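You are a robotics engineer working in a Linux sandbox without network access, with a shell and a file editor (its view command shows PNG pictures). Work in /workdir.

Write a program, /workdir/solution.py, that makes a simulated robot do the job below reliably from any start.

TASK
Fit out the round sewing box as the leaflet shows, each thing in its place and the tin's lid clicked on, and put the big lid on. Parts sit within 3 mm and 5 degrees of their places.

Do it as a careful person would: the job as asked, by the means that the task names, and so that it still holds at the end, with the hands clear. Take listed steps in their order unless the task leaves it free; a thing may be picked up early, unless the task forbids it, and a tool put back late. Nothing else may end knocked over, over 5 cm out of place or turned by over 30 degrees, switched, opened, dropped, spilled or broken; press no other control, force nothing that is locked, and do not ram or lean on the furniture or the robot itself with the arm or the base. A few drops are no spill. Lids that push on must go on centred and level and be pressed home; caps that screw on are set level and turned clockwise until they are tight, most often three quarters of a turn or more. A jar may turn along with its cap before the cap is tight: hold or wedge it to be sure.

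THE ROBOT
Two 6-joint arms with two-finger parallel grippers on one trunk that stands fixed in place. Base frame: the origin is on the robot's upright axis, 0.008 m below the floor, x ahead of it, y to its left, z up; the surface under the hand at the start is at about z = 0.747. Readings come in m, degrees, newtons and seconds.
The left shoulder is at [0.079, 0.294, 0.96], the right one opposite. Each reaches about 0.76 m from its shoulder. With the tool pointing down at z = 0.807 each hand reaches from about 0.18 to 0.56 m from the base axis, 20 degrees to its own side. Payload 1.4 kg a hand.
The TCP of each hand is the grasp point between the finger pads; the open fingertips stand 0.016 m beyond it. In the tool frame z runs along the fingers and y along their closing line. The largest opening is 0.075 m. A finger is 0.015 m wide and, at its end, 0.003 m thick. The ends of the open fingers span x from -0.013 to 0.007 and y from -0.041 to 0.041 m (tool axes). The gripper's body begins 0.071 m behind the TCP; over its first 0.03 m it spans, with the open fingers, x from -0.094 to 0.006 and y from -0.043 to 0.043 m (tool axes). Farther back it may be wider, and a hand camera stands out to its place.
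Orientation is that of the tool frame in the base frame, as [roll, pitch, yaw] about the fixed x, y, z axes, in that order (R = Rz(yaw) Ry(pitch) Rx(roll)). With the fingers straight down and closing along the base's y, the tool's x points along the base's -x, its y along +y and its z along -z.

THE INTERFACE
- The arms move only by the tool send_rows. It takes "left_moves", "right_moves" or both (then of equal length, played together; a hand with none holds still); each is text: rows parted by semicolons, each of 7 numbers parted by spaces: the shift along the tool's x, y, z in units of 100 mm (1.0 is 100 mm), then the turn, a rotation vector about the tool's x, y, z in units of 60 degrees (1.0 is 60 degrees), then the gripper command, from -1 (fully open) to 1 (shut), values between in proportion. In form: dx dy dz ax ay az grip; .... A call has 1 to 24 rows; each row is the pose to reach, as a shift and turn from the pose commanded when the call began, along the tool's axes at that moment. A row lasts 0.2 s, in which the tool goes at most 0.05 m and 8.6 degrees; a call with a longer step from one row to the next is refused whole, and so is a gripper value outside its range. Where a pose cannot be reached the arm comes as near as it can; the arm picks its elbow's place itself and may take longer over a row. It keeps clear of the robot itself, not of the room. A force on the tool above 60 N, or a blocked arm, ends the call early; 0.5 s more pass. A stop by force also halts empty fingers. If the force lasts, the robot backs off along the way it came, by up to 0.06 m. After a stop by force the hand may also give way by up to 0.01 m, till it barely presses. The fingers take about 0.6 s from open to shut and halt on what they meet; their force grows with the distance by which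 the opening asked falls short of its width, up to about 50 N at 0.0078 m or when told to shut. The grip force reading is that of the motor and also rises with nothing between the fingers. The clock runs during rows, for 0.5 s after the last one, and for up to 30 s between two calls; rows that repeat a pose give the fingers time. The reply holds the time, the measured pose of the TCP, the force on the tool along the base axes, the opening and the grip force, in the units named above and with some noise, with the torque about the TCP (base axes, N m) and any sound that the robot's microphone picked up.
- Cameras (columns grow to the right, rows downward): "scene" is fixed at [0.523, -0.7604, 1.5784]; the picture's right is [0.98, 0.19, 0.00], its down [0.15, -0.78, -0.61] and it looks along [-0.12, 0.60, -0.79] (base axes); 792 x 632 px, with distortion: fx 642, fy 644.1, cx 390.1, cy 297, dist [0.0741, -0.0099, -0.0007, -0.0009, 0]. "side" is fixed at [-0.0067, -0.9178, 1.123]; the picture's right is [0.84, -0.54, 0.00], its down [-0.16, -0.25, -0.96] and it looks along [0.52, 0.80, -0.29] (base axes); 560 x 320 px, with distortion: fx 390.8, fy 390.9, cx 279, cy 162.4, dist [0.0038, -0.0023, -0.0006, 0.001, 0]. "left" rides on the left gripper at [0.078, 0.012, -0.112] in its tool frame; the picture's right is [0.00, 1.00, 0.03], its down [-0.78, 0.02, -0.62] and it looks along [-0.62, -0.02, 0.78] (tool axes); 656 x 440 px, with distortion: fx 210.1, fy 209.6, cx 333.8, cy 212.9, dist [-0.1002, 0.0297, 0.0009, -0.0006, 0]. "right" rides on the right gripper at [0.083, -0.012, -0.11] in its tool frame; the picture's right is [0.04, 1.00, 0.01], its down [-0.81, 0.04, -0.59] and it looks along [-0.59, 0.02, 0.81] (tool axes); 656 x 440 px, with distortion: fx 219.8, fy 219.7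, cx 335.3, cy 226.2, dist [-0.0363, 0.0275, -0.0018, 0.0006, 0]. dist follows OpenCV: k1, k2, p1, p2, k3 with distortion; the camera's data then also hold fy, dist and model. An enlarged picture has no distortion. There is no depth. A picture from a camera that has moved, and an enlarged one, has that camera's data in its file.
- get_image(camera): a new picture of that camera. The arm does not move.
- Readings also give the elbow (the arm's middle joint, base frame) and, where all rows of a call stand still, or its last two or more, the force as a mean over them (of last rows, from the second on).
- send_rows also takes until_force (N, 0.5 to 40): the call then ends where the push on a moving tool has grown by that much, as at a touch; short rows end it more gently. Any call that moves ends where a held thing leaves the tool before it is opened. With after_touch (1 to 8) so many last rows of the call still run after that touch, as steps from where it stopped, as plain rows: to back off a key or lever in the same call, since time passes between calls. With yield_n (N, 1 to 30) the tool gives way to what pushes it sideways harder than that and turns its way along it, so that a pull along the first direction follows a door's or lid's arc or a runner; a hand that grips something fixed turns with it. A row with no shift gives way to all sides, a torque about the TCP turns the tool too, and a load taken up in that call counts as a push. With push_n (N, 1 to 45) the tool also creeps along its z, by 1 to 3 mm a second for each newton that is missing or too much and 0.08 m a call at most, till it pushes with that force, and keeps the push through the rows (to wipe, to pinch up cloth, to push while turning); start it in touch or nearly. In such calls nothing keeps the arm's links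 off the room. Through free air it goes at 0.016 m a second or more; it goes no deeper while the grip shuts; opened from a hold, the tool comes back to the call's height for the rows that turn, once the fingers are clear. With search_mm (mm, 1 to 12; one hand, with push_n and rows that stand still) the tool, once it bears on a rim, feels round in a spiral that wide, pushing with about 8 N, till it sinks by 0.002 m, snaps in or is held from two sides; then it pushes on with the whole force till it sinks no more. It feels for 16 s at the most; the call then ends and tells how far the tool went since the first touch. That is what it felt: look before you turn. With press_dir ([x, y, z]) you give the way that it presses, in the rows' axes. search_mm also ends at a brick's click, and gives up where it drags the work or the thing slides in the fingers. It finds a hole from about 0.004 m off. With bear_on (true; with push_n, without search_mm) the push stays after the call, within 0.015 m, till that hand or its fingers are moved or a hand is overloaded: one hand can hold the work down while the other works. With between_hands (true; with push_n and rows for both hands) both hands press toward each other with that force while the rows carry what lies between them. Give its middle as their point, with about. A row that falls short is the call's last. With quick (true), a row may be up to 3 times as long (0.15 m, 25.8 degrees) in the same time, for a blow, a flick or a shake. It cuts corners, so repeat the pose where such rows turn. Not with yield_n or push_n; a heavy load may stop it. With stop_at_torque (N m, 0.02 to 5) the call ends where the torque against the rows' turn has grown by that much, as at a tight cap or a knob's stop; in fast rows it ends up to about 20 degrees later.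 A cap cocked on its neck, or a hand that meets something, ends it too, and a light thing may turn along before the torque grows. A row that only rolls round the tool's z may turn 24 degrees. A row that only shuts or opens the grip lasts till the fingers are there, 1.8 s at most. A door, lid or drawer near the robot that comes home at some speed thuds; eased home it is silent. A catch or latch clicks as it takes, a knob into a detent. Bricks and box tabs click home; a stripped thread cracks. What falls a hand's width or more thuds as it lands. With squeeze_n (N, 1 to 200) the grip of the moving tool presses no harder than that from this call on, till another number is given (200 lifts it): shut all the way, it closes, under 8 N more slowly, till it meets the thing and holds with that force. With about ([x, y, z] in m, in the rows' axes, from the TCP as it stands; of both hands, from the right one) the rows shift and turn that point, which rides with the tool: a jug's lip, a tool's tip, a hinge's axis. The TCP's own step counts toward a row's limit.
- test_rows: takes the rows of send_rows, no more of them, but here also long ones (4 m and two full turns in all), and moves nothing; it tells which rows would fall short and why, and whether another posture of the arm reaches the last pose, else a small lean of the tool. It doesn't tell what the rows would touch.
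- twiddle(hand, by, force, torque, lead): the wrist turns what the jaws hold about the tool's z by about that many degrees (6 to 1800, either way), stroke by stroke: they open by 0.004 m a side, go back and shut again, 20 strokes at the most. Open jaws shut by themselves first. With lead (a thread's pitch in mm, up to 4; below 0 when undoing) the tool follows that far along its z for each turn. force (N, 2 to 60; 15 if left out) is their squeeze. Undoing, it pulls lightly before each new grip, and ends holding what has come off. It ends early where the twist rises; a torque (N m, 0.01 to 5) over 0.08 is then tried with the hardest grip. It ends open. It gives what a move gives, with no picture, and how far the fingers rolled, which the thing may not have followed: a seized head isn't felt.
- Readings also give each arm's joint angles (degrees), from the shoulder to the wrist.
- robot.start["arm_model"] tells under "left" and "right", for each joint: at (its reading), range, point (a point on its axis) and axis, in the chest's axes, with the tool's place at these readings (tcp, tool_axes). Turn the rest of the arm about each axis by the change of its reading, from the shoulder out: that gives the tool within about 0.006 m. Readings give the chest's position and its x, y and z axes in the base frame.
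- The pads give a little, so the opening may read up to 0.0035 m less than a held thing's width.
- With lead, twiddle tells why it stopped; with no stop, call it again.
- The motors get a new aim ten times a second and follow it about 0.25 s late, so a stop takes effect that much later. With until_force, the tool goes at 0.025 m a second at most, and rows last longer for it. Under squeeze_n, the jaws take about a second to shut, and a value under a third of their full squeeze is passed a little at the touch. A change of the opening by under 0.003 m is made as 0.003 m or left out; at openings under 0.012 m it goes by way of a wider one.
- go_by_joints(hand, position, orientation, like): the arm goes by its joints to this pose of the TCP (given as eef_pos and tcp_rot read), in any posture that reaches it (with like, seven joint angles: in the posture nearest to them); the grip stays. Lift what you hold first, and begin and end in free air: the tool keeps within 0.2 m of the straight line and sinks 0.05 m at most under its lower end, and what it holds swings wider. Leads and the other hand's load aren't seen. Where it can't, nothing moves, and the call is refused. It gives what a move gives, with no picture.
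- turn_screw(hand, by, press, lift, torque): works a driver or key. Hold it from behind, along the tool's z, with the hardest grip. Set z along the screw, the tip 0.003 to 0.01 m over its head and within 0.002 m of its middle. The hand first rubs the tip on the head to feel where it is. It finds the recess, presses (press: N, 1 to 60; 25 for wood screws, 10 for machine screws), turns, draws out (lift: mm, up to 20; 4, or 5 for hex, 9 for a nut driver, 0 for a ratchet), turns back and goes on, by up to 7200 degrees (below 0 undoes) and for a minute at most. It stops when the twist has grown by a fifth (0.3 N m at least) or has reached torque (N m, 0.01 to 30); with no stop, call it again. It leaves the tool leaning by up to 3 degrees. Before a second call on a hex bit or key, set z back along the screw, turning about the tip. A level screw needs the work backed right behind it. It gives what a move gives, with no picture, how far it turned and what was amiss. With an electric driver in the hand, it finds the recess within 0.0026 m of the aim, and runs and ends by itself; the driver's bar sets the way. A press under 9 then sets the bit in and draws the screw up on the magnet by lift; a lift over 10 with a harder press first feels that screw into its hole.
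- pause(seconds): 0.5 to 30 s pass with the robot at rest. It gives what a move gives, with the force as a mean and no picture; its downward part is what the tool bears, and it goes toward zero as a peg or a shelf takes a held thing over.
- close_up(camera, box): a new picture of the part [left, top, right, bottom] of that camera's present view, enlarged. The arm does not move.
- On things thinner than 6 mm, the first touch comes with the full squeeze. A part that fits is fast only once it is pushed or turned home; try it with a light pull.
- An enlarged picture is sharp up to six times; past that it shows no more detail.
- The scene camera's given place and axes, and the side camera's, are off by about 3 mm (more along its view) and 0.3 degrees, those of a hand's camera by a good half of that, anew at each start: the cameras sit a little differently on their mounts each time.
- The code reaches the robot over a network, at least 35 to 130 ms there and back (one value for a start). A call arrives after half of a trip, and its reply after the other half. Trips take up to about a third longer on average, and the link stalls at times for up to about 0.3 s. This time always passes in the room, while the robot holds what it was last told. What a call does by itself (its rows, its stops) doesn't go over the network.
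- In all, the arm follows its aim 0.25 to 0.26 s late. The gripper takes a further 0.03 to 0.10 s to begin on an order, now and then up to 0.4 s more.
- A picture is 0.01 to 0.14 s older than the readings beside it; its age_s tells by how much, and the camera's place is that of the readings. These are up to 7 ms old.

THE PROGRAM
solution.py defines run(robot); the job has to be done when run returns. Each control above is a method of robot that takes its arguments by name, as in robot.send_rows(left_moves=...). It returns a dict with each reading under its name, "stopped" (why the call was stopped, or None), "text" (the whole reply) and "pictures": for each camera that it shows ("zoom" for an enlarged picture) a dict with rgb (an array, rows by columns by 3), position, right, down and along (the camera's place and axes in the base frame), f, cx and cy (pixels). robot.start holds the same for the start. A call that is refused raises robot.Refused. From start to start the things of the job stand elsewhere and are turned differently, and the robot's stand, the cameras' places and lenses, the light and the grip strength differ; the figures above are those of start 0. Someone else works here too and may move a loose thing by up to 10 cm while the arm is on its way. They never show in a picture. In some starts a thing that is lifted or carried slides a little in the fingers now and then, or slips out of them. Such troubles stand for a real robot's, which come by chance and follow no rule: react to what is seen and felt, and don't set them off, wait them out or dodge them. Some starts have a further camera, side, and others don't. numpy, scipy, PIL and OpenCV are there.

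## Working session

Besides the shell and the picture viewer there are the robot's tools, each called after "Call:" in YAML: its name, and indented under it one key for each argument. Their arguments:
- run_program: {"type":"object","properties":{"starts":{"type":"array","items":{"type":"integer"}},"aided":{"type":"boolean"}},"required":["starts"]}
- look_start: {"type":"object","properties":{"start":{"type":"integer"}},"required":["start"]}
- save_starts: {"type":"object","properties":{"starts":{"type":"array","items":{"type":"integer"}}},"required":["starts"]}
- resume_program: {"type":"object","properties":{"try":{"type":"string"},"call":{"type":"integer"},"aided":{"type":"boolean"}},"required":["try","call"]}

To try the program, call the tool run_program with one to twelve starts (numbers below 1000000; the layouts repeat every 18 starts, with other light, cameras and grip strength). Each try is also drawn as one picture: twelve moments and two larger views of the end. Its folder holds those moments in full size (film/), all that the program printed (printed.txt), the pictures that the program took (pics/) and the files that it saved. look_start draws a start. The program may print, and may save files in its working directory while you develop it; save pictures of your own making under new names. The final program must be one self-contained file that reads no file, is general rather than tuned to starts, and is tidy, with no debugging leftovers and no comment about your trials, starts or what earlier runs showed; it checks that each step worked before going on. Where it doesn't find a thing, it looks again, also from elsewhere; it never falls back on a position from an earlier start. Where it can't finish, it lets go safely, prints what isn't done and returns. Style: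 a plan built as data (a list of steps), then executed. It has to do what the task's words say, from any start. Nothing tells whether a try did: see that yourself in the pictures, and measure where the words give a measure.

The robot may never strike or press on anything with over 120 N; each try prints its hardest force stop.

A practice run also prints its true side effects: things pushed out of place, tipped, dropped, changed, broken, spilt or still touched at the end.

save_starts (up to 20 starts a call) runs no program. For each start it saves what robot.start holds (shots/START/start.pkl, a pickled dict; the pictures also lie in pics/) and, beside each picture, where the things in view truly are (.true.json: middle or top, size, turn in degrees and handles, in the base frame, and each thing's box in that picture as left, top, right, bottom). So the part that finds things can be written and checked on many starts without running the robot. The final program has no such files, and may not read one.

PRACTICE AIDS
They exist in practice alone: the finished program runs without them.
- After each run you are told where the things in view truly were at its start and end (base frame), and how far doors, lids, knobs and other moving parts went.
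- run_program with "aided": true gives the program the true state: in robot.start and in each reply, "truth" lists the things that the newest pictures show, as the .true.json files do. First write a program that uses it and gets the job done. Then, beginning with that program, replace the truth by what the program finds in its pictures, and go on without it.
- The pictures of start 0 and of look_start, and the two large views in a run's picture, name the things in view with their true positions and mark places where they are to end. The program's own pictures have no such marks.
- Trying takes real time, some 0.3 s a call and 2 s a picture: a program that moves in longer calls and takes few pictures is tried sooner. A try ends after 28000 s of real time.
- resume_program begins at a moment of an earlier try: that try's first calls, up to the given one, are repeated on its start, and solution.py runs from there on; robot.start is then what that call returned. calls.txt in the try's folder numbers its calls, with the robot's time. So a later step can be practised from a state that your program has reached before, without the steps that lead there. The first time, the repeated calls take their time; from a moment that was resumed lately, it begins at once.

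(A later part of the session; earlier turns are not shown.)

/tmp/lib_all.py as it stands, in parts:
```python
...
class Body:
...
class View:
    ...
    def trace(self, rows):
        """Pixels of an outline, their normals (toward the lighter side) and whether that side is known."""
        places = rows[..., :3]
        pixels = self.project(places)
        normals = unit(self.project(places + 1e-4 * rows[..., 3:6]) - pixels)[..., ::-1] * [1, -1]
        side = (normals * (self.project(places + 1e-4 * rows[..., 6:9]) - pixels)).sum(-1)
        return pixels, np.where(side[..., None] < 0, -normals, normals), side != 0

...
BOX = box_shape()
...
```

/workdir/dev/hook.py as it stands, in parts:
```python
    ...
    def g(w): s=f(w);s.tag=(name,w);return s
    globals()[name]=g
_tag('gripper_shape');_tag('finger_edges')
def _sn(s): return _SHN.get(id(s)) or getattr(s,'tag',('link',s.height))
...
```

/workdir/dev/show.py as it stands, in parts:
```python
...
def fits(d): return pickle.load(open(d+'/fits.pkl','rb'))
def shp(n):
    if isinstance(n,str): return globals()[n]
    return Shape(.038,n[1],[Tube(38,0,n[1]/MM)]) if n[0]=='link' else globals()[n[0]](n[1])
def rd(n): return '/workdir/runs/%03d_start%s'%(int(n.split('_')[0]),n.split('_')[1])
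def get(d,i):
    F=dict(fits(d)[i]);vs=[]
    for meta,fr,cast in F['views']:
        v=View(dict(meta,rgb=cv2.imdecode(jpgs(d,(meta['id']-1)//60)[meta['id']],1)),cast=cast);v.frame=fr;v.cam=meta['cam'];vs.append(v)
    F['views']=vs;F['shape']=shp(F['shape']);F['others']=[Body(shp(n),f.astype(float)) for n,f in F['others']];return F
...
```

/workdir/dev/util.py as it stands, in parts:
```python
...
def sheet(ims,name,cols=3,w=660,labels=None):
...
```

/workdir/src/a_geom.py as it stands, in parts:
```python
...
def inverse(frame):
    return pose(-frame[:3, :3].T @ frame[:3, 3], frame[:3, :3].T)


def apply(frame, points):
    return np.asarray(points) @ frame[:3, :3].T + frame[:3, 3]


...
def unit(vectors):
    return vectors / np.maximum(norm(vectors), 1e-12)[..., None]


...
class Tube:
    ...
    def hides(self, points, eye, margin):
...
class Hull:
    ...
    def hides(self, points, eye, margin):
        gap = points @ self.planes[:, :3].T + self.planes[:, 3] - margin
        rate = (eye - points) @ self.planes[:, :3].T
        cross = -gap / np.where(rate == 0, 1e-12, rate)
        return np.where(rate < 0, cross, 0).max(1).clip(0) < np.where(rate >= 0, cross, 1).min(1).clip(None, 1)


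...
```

View /workdir/runs/007_start0/film.png

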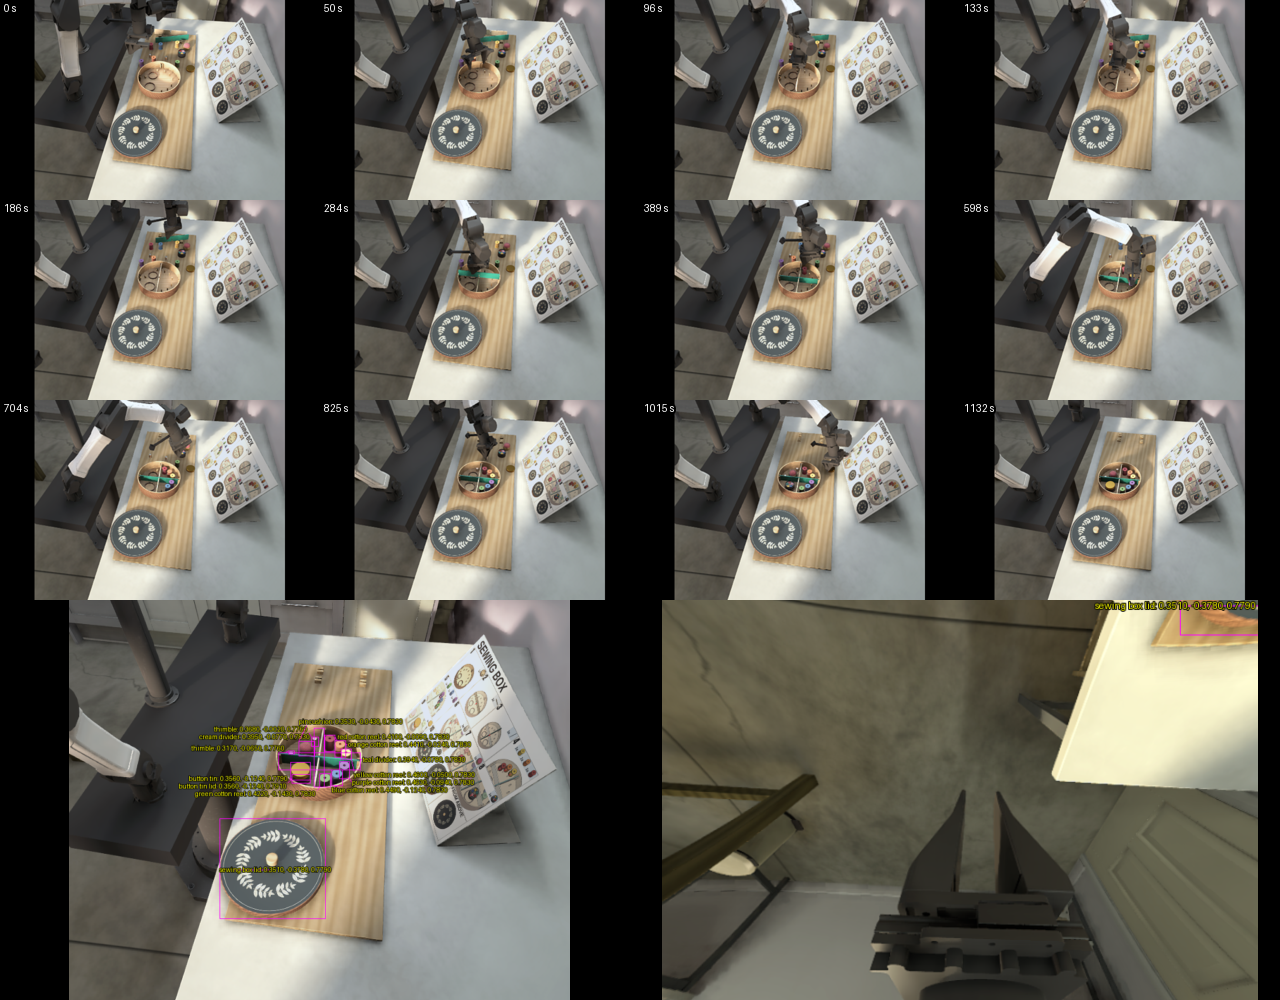

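```bash
cd /workdir; cat > tr.sh <<'EOF'
#!/bin/bash
# tr.sh RUN_START from to [grep -v pattern]
d=$(printf "/workdir/runs/%03d_start%s" ${1%_*} ${1#*_})
awk -v a=$2 -v b=$3 '{c=substr($1,2)+0} c>=a&&c<=b' $d/trace.txt | grep -v " spot \| review ${4:+\|$4}" | sed -E 's/ t[0-9]+ / /; s/m:watch [a-z ]+ /W /; s/o:measure BOX/B/; s/settle<line_up/sl/; s/ g[0-9]+ q3=[0-9]+//; s/lower<[a-z_]+/lo/; s/ (M|lag|load|tilt|corr) / /g; s/ lean/ /' | cut -c1-${W:-130}
EOF
chmod +x tr.sh; ./tr.sh 7_0 125 215 "line_up" ; echo; ./tr.sh 7_0 1195 1245 "line_up\|BOX"; grep -h TEXT runs/007_*/trace.txt | cut -c1-250 | head
```

```text
c128 F181 B 0.83/944 [0.2 -0.5 -0.2 0.1 -0.0 0.0]
c129 F182 W 0.85/121 [0.4 0.3 43.1] [-0.1 -0.1] yaw-89.9 d[-0.1 0.2 -0.2] TRUE[0 1 40] 2
c130 l lo [1.8 -0.2 0.7] F [-3 3 -0] w3.1 [1.1 0.2 44.2] [0.1 0.1] yaw-90.1 
c131 l lo [0.6 -0.2 0.2] F [2 -2 0] w3.1 [-0.6 0.2 41.7] [0.1 -0.0] yaw-90.1 
c132 l lo [0.8 -0.1 1.5] F [1 -1 0] w3.1 [-0.2 0.2 41.0] [0.1 -0.0] yaw-90.1 
c133 l lo [1.3 -0.2 2.2] F [-1 -0 0] w3.1 [0.3 -0.0 38.8] [0.1 0.1] yaw-90.1 
c135 F183 B 0.83/944 [-0.0 -0.4 0.7 -0.0 -0.1 -0.0]
c136 F184 W 0.86/116 [0.2 -0.2 40.1] [-0.0 0.0] yaw-90.2 d[-0.1 0.2 0.7] TRUE[0 0 37] 1
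c142 F185 B 0.84/940 [0.1 0.5 -0.7 0.1 0.1 0.1]
c143 F186 W 0.85/121 [-0.2 0.2 44.2] [0.1 -0.2] yaw-90.0 d[-0.3 -0.1 -0.4] TRUE[0 1 41] 2
c144 l lo [1.2 0.1 -1.0] F [0 -1 -0] w3.1 [-0.2 0.2 44.1] [0.2 -0.2] yaw-90.0 
c145 l lo [0.5 0.7 -0.0] F [2 -1 -0] w3.1 [-0.8 0.9 43.0] [0.2 -0.3] yaw-89.9 
c146 l lo [1.0 1.3 0.2] F [-0 -0 -1] w3.1 [0.1 1.1 41.4] [0.2 -0.1] yaw-89.8 
c147 l lo [0.9 0.2 1.3] F [0 0 1] w3.1 [-0.1 -0.5 39.5] [0.1 -0.0] yaw-89.9 
c149 F187 B 0.84/942 [0.0 -0.0 0.6 -0.0 -0.1 -0.0]
c150 F188 W 0.86/118 [0.3 -0.9 40.6] [0.0 0.4] yaw-90.0 d[0.4 -0.3 0.4] TRUE[0 0 38] 1
c159 F189 B 0.84/948 [0.4 0.5 -0.4 0.0 0.0 0.1]
c160 F190 W 0.87/123 [0.3 -0.8 44.8] [0.1 -0.1] yaw-89.9 d[-0.0 0.1 -0.1] TRUE[0 0 42] 2
c161 l lo [0.2 -0.6 0.9] F [2 -2 0] w3.1 [-0.3 0.3 42.7] [0.2 -0.3] yaw-89.9 
c162 l lo [-0.2 -0.6 1.3] F [0 -1 1] w3.1 [-0.7 -0.0 41.2] [0.2 -0.2] yaw-89.9 
c163 l lo [-0.1 -0.5 -1.1] F [-2 2 -2] w3.1 [-0.1 -0.2 37.1] [-0.1 0.2] yaw-89.9 
c164 l lo [-0.3 -0.2 -0.5] F [-3 2 -1] w3.1 [-0.2 -0.1 34.7] [-0.1 0.2] yaw-89.9 
c166 F191 B 0.84/932 [0.0 -0.2 0.1 0.0 -0.0 0.0]
c167 F192 W 0.84/111 [-0.3 -0.5 34.6] [-0.2 0.5] yaw-89.9 d[-0.1 -0.3 -0.2] TRUE[0 1 32] 1
c168 l lo [-0.1 -1.1 1.0] F [-3 4 -1] w3.1 [0.0 -0.8 35.3] [-0.0 0.3] yaw-90.0 
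c169 l lo [0.2 -0.5 0.8] F [0 -1 1] w3.1 [0.3 0.2 29.9] [0.2 0.1] yaw-89.9 
c170 l lo [0.3 -0.2 2.0] F [-1 0 1] w3.1 [0.3 0.3 26.1] [0.1 0.1] yaw-89.9 
c171 l lo [0.3 -0.6 1.3] F [0 -1 0] w3.1 [0.1 -0.2 20.4] [0.1 0.0] yaw-90.0 
c172 l lo [0.3 0.0 1.8] F [-2 2 0] w3.1 [0.1 0.5 15.9] [0.1 0.1] yaw-89.9 
c173 l lo [0.1 -0.6 1.6] F [-2 1 1] w3.1 [-0.1 -0.1 10.4] [-0.1 -0.3] yaw-90.0 
c174 l lo [0.1 -1.2 3.6] F [-1 0 2] w3.1 [-0.2 -0.6 7.5] [-0.1 -0.2] yaw-90.1 
c176 F193 B 0.85/848 [0.2 0.1 0.8 -0.1 -0.0 0.1]
c177 F194 W 0.92/76 [0.2 0.1 8.8] [-0.1 -0.0] yaw-90.0 d[0.1 0.6 0.5] TRUE[0 0 6] 1
c178 l open<let_go [0.9 -0.9 2.5] F [0 -0 1] w14.0 tip [1.8 32.2 24.1] 
c179 l let_go<put_down [0.8 -0.9 -2.9] F [0 -1 -1] w14.0 tip [2.5 32.1 50.2] 
c180 l let_go<put_down [1.5 -1.2 -2.4] F [-0 -0 -2] w14.0 tip [3.8 31.5 80.3] 
c182 F195 B 0.83/982 [-1.5 -1.5 -0.2 0.1 0.0 -0.1]
c183 F196 m:inspect cream divider 0.91/151 [0.2 -0.2 7.2] [0.0 0.9] yaw-90.0 d[0.0 -0.2 -1.5] TRUE[0 0 6] 0
c183 PLAN teal divider left cost 0.6 10 from [36.1 349.0 -0.8] [0.0 0.0] yaw16.2 to [0.0 0.0 6.0] lean[0.0 0.0] yaw0.0 (46, 36, 18
c184 l travel<pick [1.7 -0.2 0.8] F [-0 0 -0] w14.0 tip [7.3 339.9 84.5] 
c185 F197 o:review BOX 0.80/38 [-0.4 -0.0 -0.6 -0.4 0.4 0.0]
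c187 l settle<pick [1.6 -0.3 1.6] F [1 -0 1] w14.0 tip [7.9 340.7 45.4] 
c188 F211 sight teal divider 0.91/72 [36.3 350.9 -0.0] [0.0 0.0] yaw16.6 d[-0.6 1.1 0.9] TRUE[34 351 1] 0
c189 l settle<pick [0.4 -0.4 1.1] F [0 -0 1] w14.0 tip [6.3 341.4 41.9] 
c190 l settle<pick [-0.2 0.8 0.1] F [-3 0 0] w14.0 tip [5.8 342.7 19.9] 
c191 F212 sight teal divider 0.88/83 [36.1 350.9 1.1] [0.0 0.0] yaw16.6 d[-0.1 -0.1 1.1] TRUE[34 351 1] 0
c192 l settle<pick [0.9 -0.1 0.8] F [-0 -0 2] w14.0 tip [6.6 341.6 18.7] 
c193 l settle<pick [0.5 0.3 -0.1] F [-1 -0 0] w14.0 tip [5.8 342.2 17.4] 
c194 l shut<pick [1.5 0.3 0.1] F [-2 -0 1] w3.1 tip [6.8 342.1 17.6] {'squeeze_n': 45}
c196 F213 B 0.00/0 [0.0 0.0 0.0 0.0 0.0 0.0]
c197 F214 W 0.83/165 [35.7 350.8 1.2] [0.1 -0.2] yaw16.8 d[-0.5 -0.1 0.1] TRUE[34 351 1] 0
c198 l carry<put_down [1.4 -0.0 -1.5] F [-0 -0 -3] w3.1 [36.7 350.9 78.2] [-0.1 -0.3] yaw16.9 
c199 l travel<carry [-0.4 -0.3 -0.3] F [-3 4 -2] w3.1 [-0.8 -0.9 79.4] [0.3 0.2] yaw-0.5 
c201 F215 B 0.79/958 [0.8 0.2 -0.1 0.2 -0.0 -0.0]
c202 F216 W 0.81/168 [-0.4 -0.8 79.9] [0.1 -0.2] yaw-0.5 d[-0.4 -0.2 0.5] TRUE[-0 -1 79] 0
c205 F217 B 0.82/922 [-0.1 -0.7 -0.2 0.0 -0.0 -0.1]
c206 F218 W 0.82/168 [-0.3 -0.6 63.1] [-0.0 -0.2] yaw-0.5 d[-0.2 0.2 0.3] TRUE[-0 -1 62] 0
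c215 F219 B 0.82/916 [0.5 0.5 -0.8 0.1 0.0 0.1]

c1196 F725 W 0.87/192 [-41.2 -42.6 45.1] [0.1 -0.0] yaw-29.8 d[0.4 0.0 0.0] TRUE[-41 -43 46] 0
c1206 F727 W 0.93/198 [-40.7 -43.0 36.8] [-0.1 -0.1] yaw-29.9 d[-0.3 -0.0 0.4] TRUE[-40 -43 37] 0
c1211 F729 W 0.94/192 [-41.7 -43.7 36.8] [-0.1 -0.0] yaw-30.0 d[0.3 0.1 -0.4] TRUE[-41 -44 37] 0
c1212 l lo [2.0 -0.1 2.7] F [0 -0 0] w48.4 [-42.2 -43.9 36.3] [-0.1 -0.0] yaw-30.1 
c1213 l lo [1.1 0.7 2.0] F [1 -1 0] w48.4 [-43.1 -42.8 33.6] [0.1 -0.3] yaw-30.1 
c1214 l lo [0.8 0.2 2.9] F [-0 1 1] w48.4 [-43.1 -43.7 32.4] [0.0 -0.2] yaw-30.1 
c1215 l lo [1.2 0.5 0.7] F [3 -3 2] w48.4 [-42.3 -43.4 27.4] [-0.1 -0.0] yaw-29.8 
c1218 F731 W 0.93/197 [-42.9 -43.6 27.1] [-0.0 -0.0] yaw-29.9 d[-0.2 -0.2 -0.1] TRUE[-42 -44 28] 0
c1219 l lo [1.2 0.3 3.0] F [-0 2 1] w48.4 [-42.2 -43.6 26.7] [-0.1 0.1] yaw-29.8 
c1222 F733 W 0.90/198 [-42.6 -43.9 27.1] [-0.0 -0.1] yaw-29.8 d[-0.1 0.2 -0.1] TRUE[-42 -44 28] 0
c1223 l open<let_go [0.8 0.7 1.7] F [-2 3 1] w54.2 tip [-42.2 -43.2 29.6] 
c1224 l let_go<put_down [1.8 -0.2 -2.0] F [1 -0 -2] w54.2 tip [-41.6 -43.7 56.1] 
c1225 l let_go<put_down [1.5 -0.1 -1.6] F [2 -2 -1] w54.2 tip [-41.3 -44.1 81.3] 
c1228 F735 m:inspect tin lid 0.87/277 [-42.5 -43.9 27.1] [0.1 0.1] yaw-29.8 d[0.1 -0.0 0.0] TRUE[-42 -44 28] 0
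c1229 l travel<press_home [1.3 -0.0 0.6] F [3 -3 0] w24.2 tip [-39.7 -46.4 85.1] 
c1230 l settle<press_home [1.3 0.2 1.6] F [2 -2 0] w16.4 tip [-39.8 -46.2 52.8] 
c1232 l settle<press_home [0.9 -0.0 1.9] F [0 0 1] w16.4 tip [-40.3 -46.4 43.2] 
c1233 l settle<press_home [1.1 0.4 2.1] F [-1 -1 1] w16.4 tip [-40.4 -46.0 42.3] 
c1234 l press_home<execute [0.4 0.1 -3.3] F [-0 1 16] w16.4 tip [-40.9 -46.1 37.0] {'push_n': 15, 'press_dir': [0.3422049138566734
c1235 TEXT ['heard: snap'] {}
c1235 l press_home<execute [-0.9 1.4 -11.6] F [-4 6 29] w16.4 tip [-41.9 -44.6 28.8] {'push_n': 30, 'press_dir': [0.34225682113127
c1236 l press_home<execute [-1.5 2.8 -16.5] F [-5 6 47] w16.4 tip [-42.4 -43.0 23.9] {'push_n': 45, 'press_dir': [0.34077126134502
c1237 l let_go<press_home [2.2 -1.8 -30.9] F [-0 0 -2] w16.4 tip [-40.5 -44.7 53.1] 
c1237 PRINT tin's lid clicked on: the left arm stopped: it fell short
c1238 l let_go<execute [-0.7 -0.4 -0.4] F [-0 -2 -2] w16.4 tip [-41.7 -45.0 83.0] 
c1239 l travel<press_home [0.1 -0.5 1.5] F [-2 3 -1] w16.4 tip [-40.9 -46.9 86.1] 
c1240 l settle<press_home [-0.8 0.4 2.7] F [-0 -0 2] w16.4 tip [-41.8 -45.9 54.1] 
c1242 l settle<press_home [-0.6 0.2 3.1] F [0 0 2] w16.4 tip [-41.6 -46.1 44.4] 
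c1243 l settle<press_home [-1.1 0.6 1.1] F [1 -2 1] w16.4 tip [-41.6 -45.8 40.7] 
c1244 l press_home<execute [-1.2 0.9 -3.6] F [-1 2 16] w16.4 tip [-41.5 -45.7 36.1] {'push_n': 15, 'press_dir': [0.344981838578874
c1245 l press_home<execute [-2.8 1.8 -10.5] F [-4 6 28] w16.4 tip [-43.0 -44.8 29.3] {'push_n': 30, 'press_dir': [0.35008704813701
c1235 t1064 TEXT ['heard: snap'] {}
c482 t419 TEXT ["left hand out of reach, approached as far as the arm can: row 1 (row 1: the arm can't take that pose from this posture; short by 0.004 m and 2.0 degrees)"] {}
c499 t435 TEXT ["left hand out of reach, approached as far as the arm can: row 1 (row 1: the arm can't take that pose from this posture; short by 0.008 m and 4.0 degrees)"] {}
```

```bash
cd /workdir; grep "PLAN\|PRINT" runs/007_start0/trace.txt | sed 's/lean\[[^]]*\] //g' | cut -c1-140 | head -16; n=$(grep "PRINT purple" runs/007_start0/trace.txt | cut -d' ' -f1 | tr -d c); awk -v a=$((n-14)) -v b=$((n+1)) '{c=substr($1,2)+0} c>=a&&c<=b' runs/007_start0/trace.txt | cut -c1-150;  W=100 ./tr.sh 7_11 60 420 " M \|BOX" | awk 'NR%3==0' | head -24
```

```text
c15 t11 PLAN cream divider left cost 0.2 tilt 10 from [20.3 411.4 0.1] yaw0.1 to [0.0 0.0 6.0] yaw-90.0 (46, 36)
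c183 t171 PLAN teal divider left cost 0.6 tilt 10 from [36.1 349.0 -0.8] yaw16.2 to [0.0 0.0 6.0] yaw0.0 (46, 36, 18)
c403 t333 PLAN red reel left cost 0.7 tilt 10 from [-83.5 263.5 -0.3] yaw0.0 to [21.9 67.5 6.0] yaw50.0 (20,)
c479 t389 PLAN orange reel left cost 0.5 tilt 20 from [-50.6 151.8 0.1] yaw0.0 to [50.2 50.2 6.0] yaw10.0 (20,)
c533 t431 PLAN yellow reel left cost 0.9 tilt 20 from [69.5 300.4 -0.9] yaw0.0 to [67.5 21.9 6.0] yaw-70.0 (20,)
c603 t493 PLAN purple reel right cost 0.8 tilt 20 from [-114.7 113.1 -1.1] yaw0.0 to [67.5 -21.9 6.0] yaw20.0 (20,)
c618 t518 PRINT purple reel onto its peg: the purple reel isn't where it was
c626 t527 PLAN purple reel right cost 1.2 tilt 10 from [-41.1 132.8 -0.2] yaw0.0 to [67.5 -21.9 6.0] yaw-40.0 (20,)
c772 t654 PLAN blue reel right cost 1.0 tilt 35 from [-27.6 274.5 -0.5] yaw0.0 to [50.2 -50.2 6.0] yaw-30.0 (20,)
c819 t697 PLAN green reel right cost 1.7 tilt 28 from [84.8 134.5 -0.7] yaw0.0 to [21.9 -67.5 6.0] yaw-20.0 (20,)
c875 t745 PLAN thimble right cost 1.8 tilt 28 from [-77.1 189.3 -0.7] yaw0.0 to [-19.1 76.7 6.0] yaw-40.0 (13,)
c938 t799 PLAN thimble left cost 1.9 tilt 28 from [17.9 182.8 -1.4] yaw0.0 to [-76.7 19.1 6.0] yaw-80.0 (13,)
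c992 t855 PLAN pincushion left cost 0.6 tilt 20 from [130.4 292.3 -0.4] yaw0.0 to [-38.2 38.2 6.0] yaw-20.0 (7,)
c1061 t915 PLAN tin left cost 0.5 tilt 20 from [105.0 227.8 -1.9] yaw0.0 to [-42.4 -42.4 6.0] yaw-30.0 (7,)
c1164 t1004 PLAN tin lid left cost 0.9 tilt 20 from [162.4 117.6 -2.1] yaw0.0 to [-42.2 -43.6 26.2] yaw-29.9 (8,)
c1237 t1069 PRINT tin's lid clicked on: the left arm stopped: it fell short
c604 t497 M l park<employ lag [2.0 -0.4 -1.2] F [-2 1 -1] w31.2 g0 q3=36 tip [67.8 24.0 119.8] 
c606 t504 M l travel<park lag [2.7 0.3 -1.2] F [0 0 -1] w31.2 g0 q3=88 tip [-264.7 698.6 180.6] 
c607 t509 M r travel<employ lag [-0.1 -0.5 -0.4] F [-0 -1 -1] w74.9 g0 q3=99 tip [-64.4 -40.7 183.7] 
c608 t509 F383 employ ('finger_edges', 0.0749) 0.80/78 [-70.1 -43.3 201.2] lean[12.2 8.0] yaw-148.1 d[-2.2 -0.3 1.6] 
c609 t509 F384 o:employ BOX 0.78/463 corr [3.7 6.0 0.0 0.0 0.0 1.7]
c610 t511 M r travel<employ lag [0.4 0.9 1.4] F [-2 -1 -0] w74.9 g0 q3=108 tip [-83.1 -51.4 115.0] 
c611 t511 F385 o:employ BOX 0.77/367 corr [0.0 1.6 0.2 -0.1 -0.0 0.1]
c612 t514 M r travel<employ lag [0.0 -0.3 -0.4] F [2 1 -0] w74.9 g0 q3=118 tip [-10.0 -6.6 105.3] 
c613 t514 F386 o:employ BOX 0.78/419 corr [0.3 -0.0 -1.2 -0.4 0.1 -0.0]
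c614 t516 M r travel<pick lag [0.7 -0.3 1.1] F [-2 -3 0] w37.1 g0 q3=106 tip [-114.1 112.6 85.6] 
c615 t516 F387 o:review BOX 0.77/296 corr [2.0 -1.4 -2.0 -0.6 -0.2 -0.2]
c616 t516 F388 review green reel 0.90/85 [87.2 135.3 -0.9] lean[0.0 0.0] yaw0.0 d[0.6 3.8 0.3] TRUE[84 135 0] tilt 0
c616 t516 F389 review blue reel 0.88/120 [-26.4 274.5 -0.4] lean[0.0 0.0] yaw0.0 d[0.0 3.8 0.4] TRUE[-29 272 0] tilt 0
c616 t516 F390 review purple reel 0.88/117 [-114.5 115.2 -0.6] lean[0.0 0.0] yaw0.0 d[0.1 2.1 0.5] TRUE[-115 115 0] tilt 0
c616 t516 F391 review thimble 0.69/86 [-77.3 189.5 -0.5] lean[0.0 0.0] yaw0.0 d[-0.4 0.8 -0.3] TRUE[-79 189 0] tilt 0
c616 t516 F392 review thimble 0.67/87 [18.0 182.9 -1.0] lean[0.0 0.0] yaw0.0 d[-0.7 1.7 0.3] TRUE[16 183 0] tilt 0
c617 t518 M r settle<pick lag [0.8 -1.0 2.1] F [0 -0 1] w37.1 g0 q3=110 tip [-113.8 113.9 47.0] 
c618 t518 F393 sight purple reel 0.19/117 [-125.0 118.1 -2.3] lean[0.0 0.0] yaw0.0 d[-10.7 2.3 -1.7] TRUE[-42 133 0] tilt 0
c618 t518 PRINT purple reel onto its peg: the purple reel isn't where it was
c619 t519 M r let_go<execute lag [0.8 -0.2 -1.3] F [-0 -0 -2] w37.1 g0 q3=106 tip [-113.0 113.6 83.2] 
c77 F183 W 0.84/100 [0.1 -0.1 54.7] [0.0 -0.1] yaw-90.0 d[-0.2 0.4 -0.1] TRUE[0 1 46] 3
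c96 F189 W 0.83/100 [0.9 -1.1 50.4] [-0.2 0.3] yaw-90.1 d[0.2 0.1 0.1] TRUE[1 -0 43] 2
c121 F195 W 0.84/98 [-0.1 -0.3 46.2] [0.1 0.2] yaw-90.1 d[0.1 -0.2 0.8] TRUE[0 1 38] 2
c138 F200 W 0.72/98 [0.2 -2.2 45.6] [0.4 1.9] yaw-89.3 d[0.6 -2.0 0.9] TRUE[0 0 33] 4
c158 F205 W 0.64/99 [0.1 -4.0 47.3] [0.3 1.4] yaw-89.7 d[-0.2 -1.0 2.0] TRUE[-0 -1 35] 4
c168 F209 W 0.69/97 [0.7 -0.4 48.2] [-0.2 2.0] yaw-89.7 d[0.5 -0.6 4.1] TRUE[0 0 26] 6
c175 F213 W 0.70/97 [-0.2 4.8 40.1] [-0.0 -2.1] yaw-90.4 d[-0.4 1.8 0.7] TRUE[-0 -1 21] 5
c180 F217 W 0.79/94 [-0.1 0.1 43.6] [0.1 -0.1] yaw-90.0 d[0.3 -1.5 0.4] TRUE[-1 -1 24] 5
c203 F223 m:inspect cream divider 0.89/89 [0.1 1.1 15.8] [0.6 5.2] yaw-90.0 d[-0.5 2.8 1.3] TRUE[-0 
c211 F240 sight cream divider 0.76/89 [0.7 4.5 11.2] [0.6 5.2] yaw-89.6 d[-0.3 0.2 -1.2] TRUE[-0 -1 
c216 F244 W 0.58/73 [0.1 4.5 10.3] [0.7 5.3] yaw-89.4 d[0.4 0.7 -0.2] TRUE[-0 -1 6] 1
c221 F248 W 0.60/102 [-0.5 1.6 84.1] [-0.2 -0.2] yaw-90.5 d[-0.1 2.2 2.1] TRUE[-2 -7 70] 4
c226 F252 W 0.68/91 [-1.0 -1.7 59.6] [0.0 -1.2] yaw-90.0 d[0.2 -1.6 -1.6] TRUE[-1 -1 52] 2
c231 F256 W 0.70/91 [1.1 -3.0 63.6] [-0.3 1.6] yaw-89.6 d[0.8 -3.6 1.2] TRUE[0 2 51] 4
c240 F260 W 0.68/91 [0.6 -4.3 57.9] [-0.2 1.4] yaw-90.0 d[1.0 -3.8 2.1] TRUE[0 0 48] 2
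c250 F264 W 0.68/91 [0.6 -4.7 57.0] [-0.0 1.5] yaw-89.8 d[0.4 -4.4 1.7] TRUE[0 0 46] 2
c260 F268 W 0.70/90 [-0.2 -0.6 55.6] [-0.1 1.7] yaw-89.7 d[0.2 -1.4 1.7] TRUE[-1 5 40] 4
c267 F272 W 0.65/90 [-0.2 1.7 54.5] [0.0 -2.5] yaw-90.2 d[0.0 1.0 -0.4] TRUE[-1 6 29] 9
c274 F276 W 0.66/92 [0.3 3.1 46.6] [0.2 -3.8] yaw-90.2 d[0.2 2.0 -1.1] TRUE[-1 6 20] 9
c281 F280 W 0.67/90 [-1.1 -0.6 55.1] [-0.4 -2.2] yaw-90.6 d[-0.1 -2.8 0.4] TRUE[-2 5 36] 6
c286 F284 W 0.66/85 [-0.3 -0.9 55.3] [-0.2 -2.5] yaw-90.8 d[0.3 -5.8 0.5] TRUE[-0 6 38] 4
c296 F288 W 0.63/88 [-0.1 -3.8 53.9] [0.2 -2.6] yaw-90.4 d[0.2 -5.6 -0.3] TRUE[0 1 39] 4
c306 F292 W 0.63/89 [0.1 -5.5 54.2] [-0.1 -2.1] yaw-90.1 d[0.6 -5.8 -0.1] TRUE[0 0 37] 4
c313 F296 W 0.61/88 [0.4 -4.0 47.3] [-0.1 -2.4] yaw-90.3 d[0.0 -5.0 -1.8] TRUE[0 0 29] 4
```

```bash
cd /workdir/dev; export OMP_NUM_THREADS=1; W=110 ../tr.sh 7_11 28 80 " M \|BOX" | head -12;  W=110 ../tr.sh 7_4 28 700 " M \|BOX" | awk 'NR<8||NR%5==0' | head -30; python show.py 7_11 183 7_0 186 218
```

```text
c28 F164 sight cream divider 0.81/125 [32.1 393.5 -1.3] [0.0 0.0] yaw16.0 d[-1.5 -0.6 0.4] TRUE[33 394 0] 0
c32 F165 sight cream divider 0.75/100 [31.5 393.3 0.1] [0.0 0.0] yaw15.9 d[-0.6 -0.2 1.3] TRUE[33 394 0] 0
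c37 F167 W 0.77/79 [31.9 393.1 -1.1] [0.3 0.0] yaw15.9 d[0.4 -0.2 -1.2] TRUE[33 394 0] 1
c42 F169 W 0.87/101 [1.0 -0.6 81.6] [0.2 1.7] yaw-89.4 d[-0.0 -1.4 2.1] TRUE[1 1 80] 0
c46 F171 W 0.84/100 [0.2 1.1 63.7] [0.5 0.7] yaw-89.4 d[-0.0 -0.2 0.9] TRUE[0 2 59] 1
c50 F173 W 0.85/100 [0.2 -0.1 63.4] [0.3 0.6] yaw-89.7 d[0.0 0.1 0.6] TRUE[0 1 58] 2
c54 F175 W 0.84/100 [0.3 -0.1 63.7] [0.3 0.7] yaw-89.7 d[0.1 -0.1 0.3] TRUE[0 1 58] 2
c58 F177 W 0.75/100 [1.0 -2.6 64.2] [0.5 2.1] yaw-89.5 d[0.5 -1.8 2.0] TRUE[1 -0 55] 2
c65 F179 W 0.85/100 [-0.1 0.7 53.6] [-0.3 -1.2] yaw-90.3 d[0.1 1.4 -0.7] TRUE[0 2 42] 4
c73 F181 W 0.86/100 [-1.2 -0.9 54.7] [-0.1 -0.1] yaw-90.1 d[-0.1 -0.1 0.0] TRUE[-1 0 45] 3
c77 F183 W 0.84/100 [0.1 -0.1 54.7] [0.0 -0.1] yaw-90.0 d[-0.2 0.4 -0.1] TRUE[0 1 46] 3
c28 F168 sight cream divider 0.82/76 [22.1 347.5 -0.2] [0.0 0.0] yaw0.0 d[-0.5 -0.0 0.4] TRUE[26 345 0] 0
c33 F169 sight cream divider 0.81/77 [22.1 347.8 -0.0] [0.0 0.0] yaw0.1 d[-0.0 0.2 0.1] TRUE[26 345 0] 0
c38 F171 W 0.86/44 [23.7 347.8 1.5] [-1.3 0.2] yaw0.2 d[1.6 0.2 1.6] TRUE[26 345 0] 0
c43 F173 W 0.83/168 [0.9 1.7 80.8] [-0.4 -1.3] yaw-89.7 d[0.3 1.9 -0.6] TRUE[0 1 79] 1
c48 F175 W 0.83/168 [-1.1 -1.8 64.2] [-0.0 0.1] yaw-90.1 d[0.0 -0.1 0.3] TRUE[-1 -2 65] 0
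c52 F177 W 0.84/168 [0.0 -1.7 64.0] [-0.1 0.1] yaw-90.1 d[-0.3 -0.2 -0.3] TRUE[-0 -2 64] 0
c56 F179 W 0.83/168 [-0.0 -1.7 64.0] [-0.1 0.1] yaw-90.1 d[-0.0 -0.0 0.0] TRUE[-0 -2 64] 0
c73 F185 W 0.83/164 [-0.2 0.6 46.6] [0.1 -0.1] yaw-89.9 d[-0.2 -0.0 -0.1] TRUE[-1 0 47] 0
c114 F195 W 0.84/167 [-0.2 -1.1 45.8] [0.0 -0.5] yaw-89.7 d[0.2 -0.7 -0.3] TRUE[-1 -1 46] 1
c154 F205 m:inspect cream divider 0.91/133 [-0.5 0.5 5.7] [0.8 -0.1] yaw-90.0 d[-0.3 -0.0 -1.1] TRUE[0 1 6] 0
c175 F220 W 0.86/102 [-4.2 -1.0 80.9] [1.4 0.3] yaw-1.0 d[-1.6 -0.2 -1.4] TRUE[-4 0 78] 2
c209 F230 W 0.84/103 [-2.3 -0.6 52.9] [1.2 0.2] yaw-0.4 d[-0.2 -0.6 -0.3] TRUE[-1 -1 49] 1
c248 F240 W 0.81/101 [-0.6 0.5 52.9] [0.2 -0.1] yaw-0.0 d[-0.0 -0.4 -0.5] TRUE[0 1 50] 1
c289 F250 W 0.81/100 [0.1 -0.3 55.9] [-1.1 -0.2] yaw0.1 d[0.5 0.1 1.4] TRUE[-0 0 54] 0
c333 F260 W 0.86/77 [1.4 -0.4 28.2] [-0.8 -0.1] yaw0.2 d[0.7 -0.2 -0.3] TRUE[1 -0 28] 0
c363 F270 W 0.91/73 [0.2 0.2 25.9] [-0.3 0.3] yaw0.2 d[0.6 0.2 0.4] TRUE[0 0 24] 1
c399 F280 W 0.62/82 [-1.4 -1.1 23.7] [2.3 -0.6] yaw-0.7 d[-1.7 -1.7 -4.2] TRUE[-0 0 27] 1
c416 F287 W 0.70/80 [-1.8 2.0 30.9] [-1.6 -0.1] yaw0.9 d[1.7 0.9 2.8] TRUE[1 -0 21] 2
c434 F294 W 0.68/72 [-0.5 0.7 26.4] [-0.2 -0.1] yaw-0.3 d[0.2 -0.3 -0.2] TRUE[1 -0 18] 1
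c444 F300 W 0.61/80 [-0.4 0.2 28.7] [1.4 0.4] yaw-0.6 d[0.4 -0.2 0.7] TRUE[1 -0 20] 1
c461 F307 W 0.58/72 [1.1 1.0 30.6] [-2.4 0.2] yaw0.6 d[2.7 0.3 2.7] TRUE[1 -1 16] 3
c481 F314 W 0.68/70 [1.1 1.9 26.2] [-1.4 0.1] yaw0.8 d[-1.1 0.3 1.0] TRUE[0 1 8] 6
c491 F319 W 0.67/69 [2.4 1.8 26.0] [-2.0 -0.3] yaw0.7 d[1.4 -0.1 0.3] TRUE[0 0 8] 6
c499 TEXT ["left hand out of reach, approached as far as the arm can: row 1 (row 1: the arm can't take that po
c518 F331 W 0.60/69 [5.8 1.9 24.4] [-3.7 0.1] yaw0.6 d[0.9 0.2 -1.2] TRUE[1 -0 7] 6
c538 F338 W 0.79/71 [1.7 2.0 25.2] [-1.8 0.0] yaw0.3 d[-2.2 -0.5 -1.8] TRUE[0 0 7] 5
c555 F345 W 0.61/70 [-1.5 2.1 28.4] [-4.4 0.6] yaw0.4 d[-0.6 0.1 1.7] TRUE[1 -0 17] 1
c575 F352 W 0.67/67 [1.2 1.7 25.8] [-2.9 0.2] yaw0.2 d[0.6 -0.7 -1.2] TRUE[1 -0 16] 2
c585 F358 W 0.60/80 [7.8 4.8 30.0] [-3.0 0.3] yaw0.2 d[5.9 4.4 -2.7] TRUE[0 0 23] 1
c604 F366 m:inspect teal divider 0.54/91 [10.4 6.8 3.7] [-3.9 -1.8] yaw1.3 d[0.2 0.1 -3.4] TRUE[-1 0 6] 1
```

View /workdir/v/a.png

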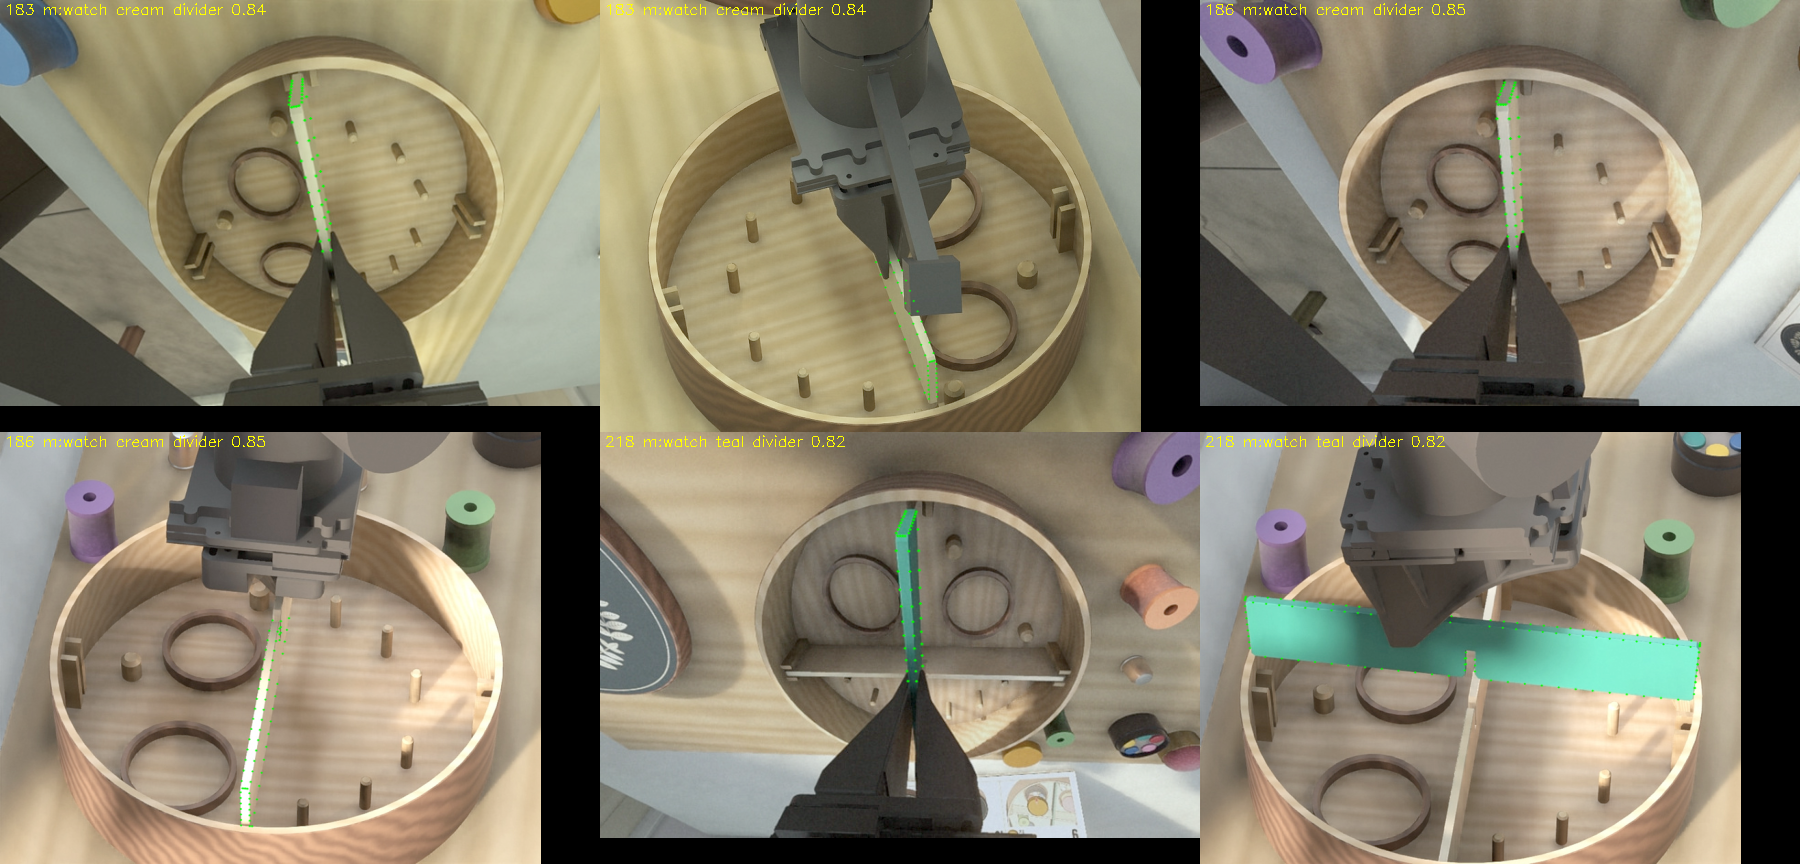

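```bash
cd /workdir/dev; export OMP_NUM_THREADS=1; W=105 ../tr.sh 7_4 322 362 "BOX\|line_up" | head -24; echo; W=105 ../tr.sh 7_0 340 403 "BOX\|line_up" | tail -22; python - <<'EOF'
from show import *
ims=[]
for r,name in(('7_4','cream divider'),('7_11','cream divider'),('7_0','teal divider'),('7_4','teal divider')):
    d=rd(r);best=[]
    for i,F in enumerate(fits(d)):
        if F['who'] in('m:watch',) and F['name']!='cream divider' or F['who']=='sight':
            for n,f in [(F['shape'],F['frame'])]+F['others']:
                if n==name.upper().replace(' ','_'):
                    for k,(meta,fr,c) in enumerate(F['views']):
                        p=apply(f,[0,0,.018]);e=apply(inverse(f),fr[:3,3]);l=apply(inverse(fr),p);u=l[:2]/l[2]*meta['f']+[meta['cx'],meta['cy']]
                        if 60<u[0]<600 and 60<u[1]<380 and not any(Body(shp(a),b).hides(p[None],fr[:3,3],.004)[0] for a,b in F['others'] if a[0]=='gripper_shape'): best.append((meta['f']/l[2]*abs(unit(e)[1]),i,k,u))
    for s,i,k,u in sorted(best,key=lambda b:-b[0])[:1]:
        v=get(d,i)['views'][k];h=int(s*.03);ims.append(cv2.getRectSubPix(v.rgb,(3*h,2*h),tuple(u)))
sheet(ims,'a',4,450)
EOF
```

```text
c323 F258 W 0.88/92 [1.1 0.3 37.2] [0.5 0.0] yaw0.0 d[0.4 0.4 -1.2] TRUE[1 -0 35] 1
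c333 F260 W 0.86/77 [1.4 -0.4 28.2] [-0.8 -0.1] yaw0.2 d[0.7 -0.2 -0.3] TRUE[1 -0 28] 0
c342 F262 W 0.91/74 [-0.8 -0.1 25.8] [0.1 -0.1] yaw0.1 d[-0.1 -0.2 -0.3] TRUE[-1 0 25] 1
c347 F264 W 0.91/75 [-1.0 -0.2 26.2] [0.2 -0.1] yaw-0.0 d[-0.3 0.0 0.1] TRUE[-1 0 25] 1
c352 F266 W 0.91/75 [-1.0 -0.2 27.0] [0.0 0.2] yaw-0.2 d[-0.2 0.0 -0.1] TRUE[-1 0 26] 1
c353 l lo [-1.0 0.6 1.8] F [-1 1 0] w3.0 [-1.3 -0.9 28.4] [0.0 0.2] yaw-0.2 
c354 l lo [-1.4 0.7 2.2] F [-2 3 1] w3.0 [-1.2 -0.5 26.7] [0.1 0.1] yaw-0.1 
c355 l lo [-1.5 0.7 2.9] F [-0 0 2] w3.0 [-0.9 -0.3 25.4] [0.1 0.1] yaw-0.1 
c356 l lo [-1.7 0.5 2.6] F [-1 0 -0] w3.0 [-0.7 -0.4 22.2] [0.0 0.1] yaw-0.1 
c359 F268 W 0.91/73 [-1.0 -0.6 24.4] [-0.0 0.3] yaw-0.0 d[-0.4 -0.0 0.6] TRUE[-1 -1 23] 1

c363 F254 W 0.80/168 [0.4 -0.1 44.3] [0.3 -0.1] yaw0.2 d[0.3 0.3 -0.0] TRUE[-0 -1 43] 0
c364 l lo [0.5 0.1 1.2] F [3 -1 0] w3.1 [-0.1 -0.7 42.8] [0.1 -0.1] yaw-0.1 
c365 l lo [-0.0 0.3 0.9] F [-2 3 -1] w3.1 [-0.6 -0.1 40.5] [0.1 -0.2] yaw-0.0 
c366 l lo [0.1 0.6 2.0] F [0 -0 1] w3.1 [-0.3 0.3 39.6] [0.1 -0.3] yaw-0.0 
c367 l lo [0.6 1.3 1.6] F [-2 2 0] w3.1 [0.3 1.0 36.3] [0.1 -0.2] yaw0.2 
c370 F256 W 0.82/156 [-0.9 0.5 36.2] [-0.1 -0.4] yaw-0.0 d[-0.5 -0.2 -0.0] TRUE[-1 0 35] 0
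c380 F258 W 0.84/135 [-0.3 -0.1 24.9] [-0.2 -0.1] yaw-0.2 d[0.3 -0.2 -0.4] TRUE[0 0 24] 0
c384 F260 W 0.85/136 [-0.6 -0.1 26.2] [0.1 0.0] yaw-0.1 d[-0.1 -0.1 -0.5] TRUE[-1 0 26] 1
c385 l lo [0.3 1.4 0.5] F [0 -2 0] w3.1 [-0.3 0.0 25.1] [0.1 -0.1] yaw-0.1 
c386 l lo [0.2 1.3 1.4] F [1 0 1] w3.1 [-0.3 -0.2 24.0] [0.1 0.0] yaw-0.1 
c387 l lo [0.3 1.4 0.7] F [-4 4 -0] w3.1 [-0.0 -0.1 21.3] [0.0 0.1] yaw-0.1 
c388 l lo [0.6 1.6 2.4] F [0 0 0] w3.1 [0.3 0.0 20.1] [0.0 0.2] yaw-0.0 
c391 F262 W 0.86/130 [0.5 0.1 20.2] [0.3 0.3] yaw0.2 d[0.6 0.4 -0.3] TRUE[0 0 20] 1
c392 l lo [0.4 0.8 1.6] F [-3 4 1] w3.1 [-0.2 -0.8 16.1] [0.2 0.2] yaw-0.1 
c393 l lo [1.0 1.0 1.7] F [-2 4 0] w3.1 [0.3 -0.3 11.0] [0.3 0.1] yaw0.0 
c394 l lo [-0.3 0.6 1.8] F [3 -2 4] w3.1 [-1.0 -0.7 6.4] [0.0 0.2] yaw-0.1 
c397 F264 W 0.90/78 [-0.1 0.4 5.9] [0.4 0.1] yaw-0.1 d[-0.7 -0.4 -0.0] TRUE[0 0 6] 1
c398 l open<let_go [0.1 0.7 2.0] F [0 1 0] w14.0 tip [-29.5 0.8 23.3] 
c399 l let_go<put_down [1.1 -0.5 -1.2] F [-0 -1 -2] w14.0 tip [-28.7 -0.7 51.7] 
c400 l let_go<put_down [1.4 -0.4 -1.7] F [1 -1 -2] w14.0 tip [-27.6 -2.0 81.7] 
c403 F266 m:inspect teal divider 0.95/111 [0.1 -1.2 6.0] [0.4 1.6] yaw-0.1 d[0.3 -1.6 0.1] TRUE[0 0 6] 0
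c403 PLAN red reel left cost 0.7 10 from [-83.5 263.5 -0.3] [0.0 0.0] yaw0.0 to [21.9 67.5 6.0] lean[0.0 
```

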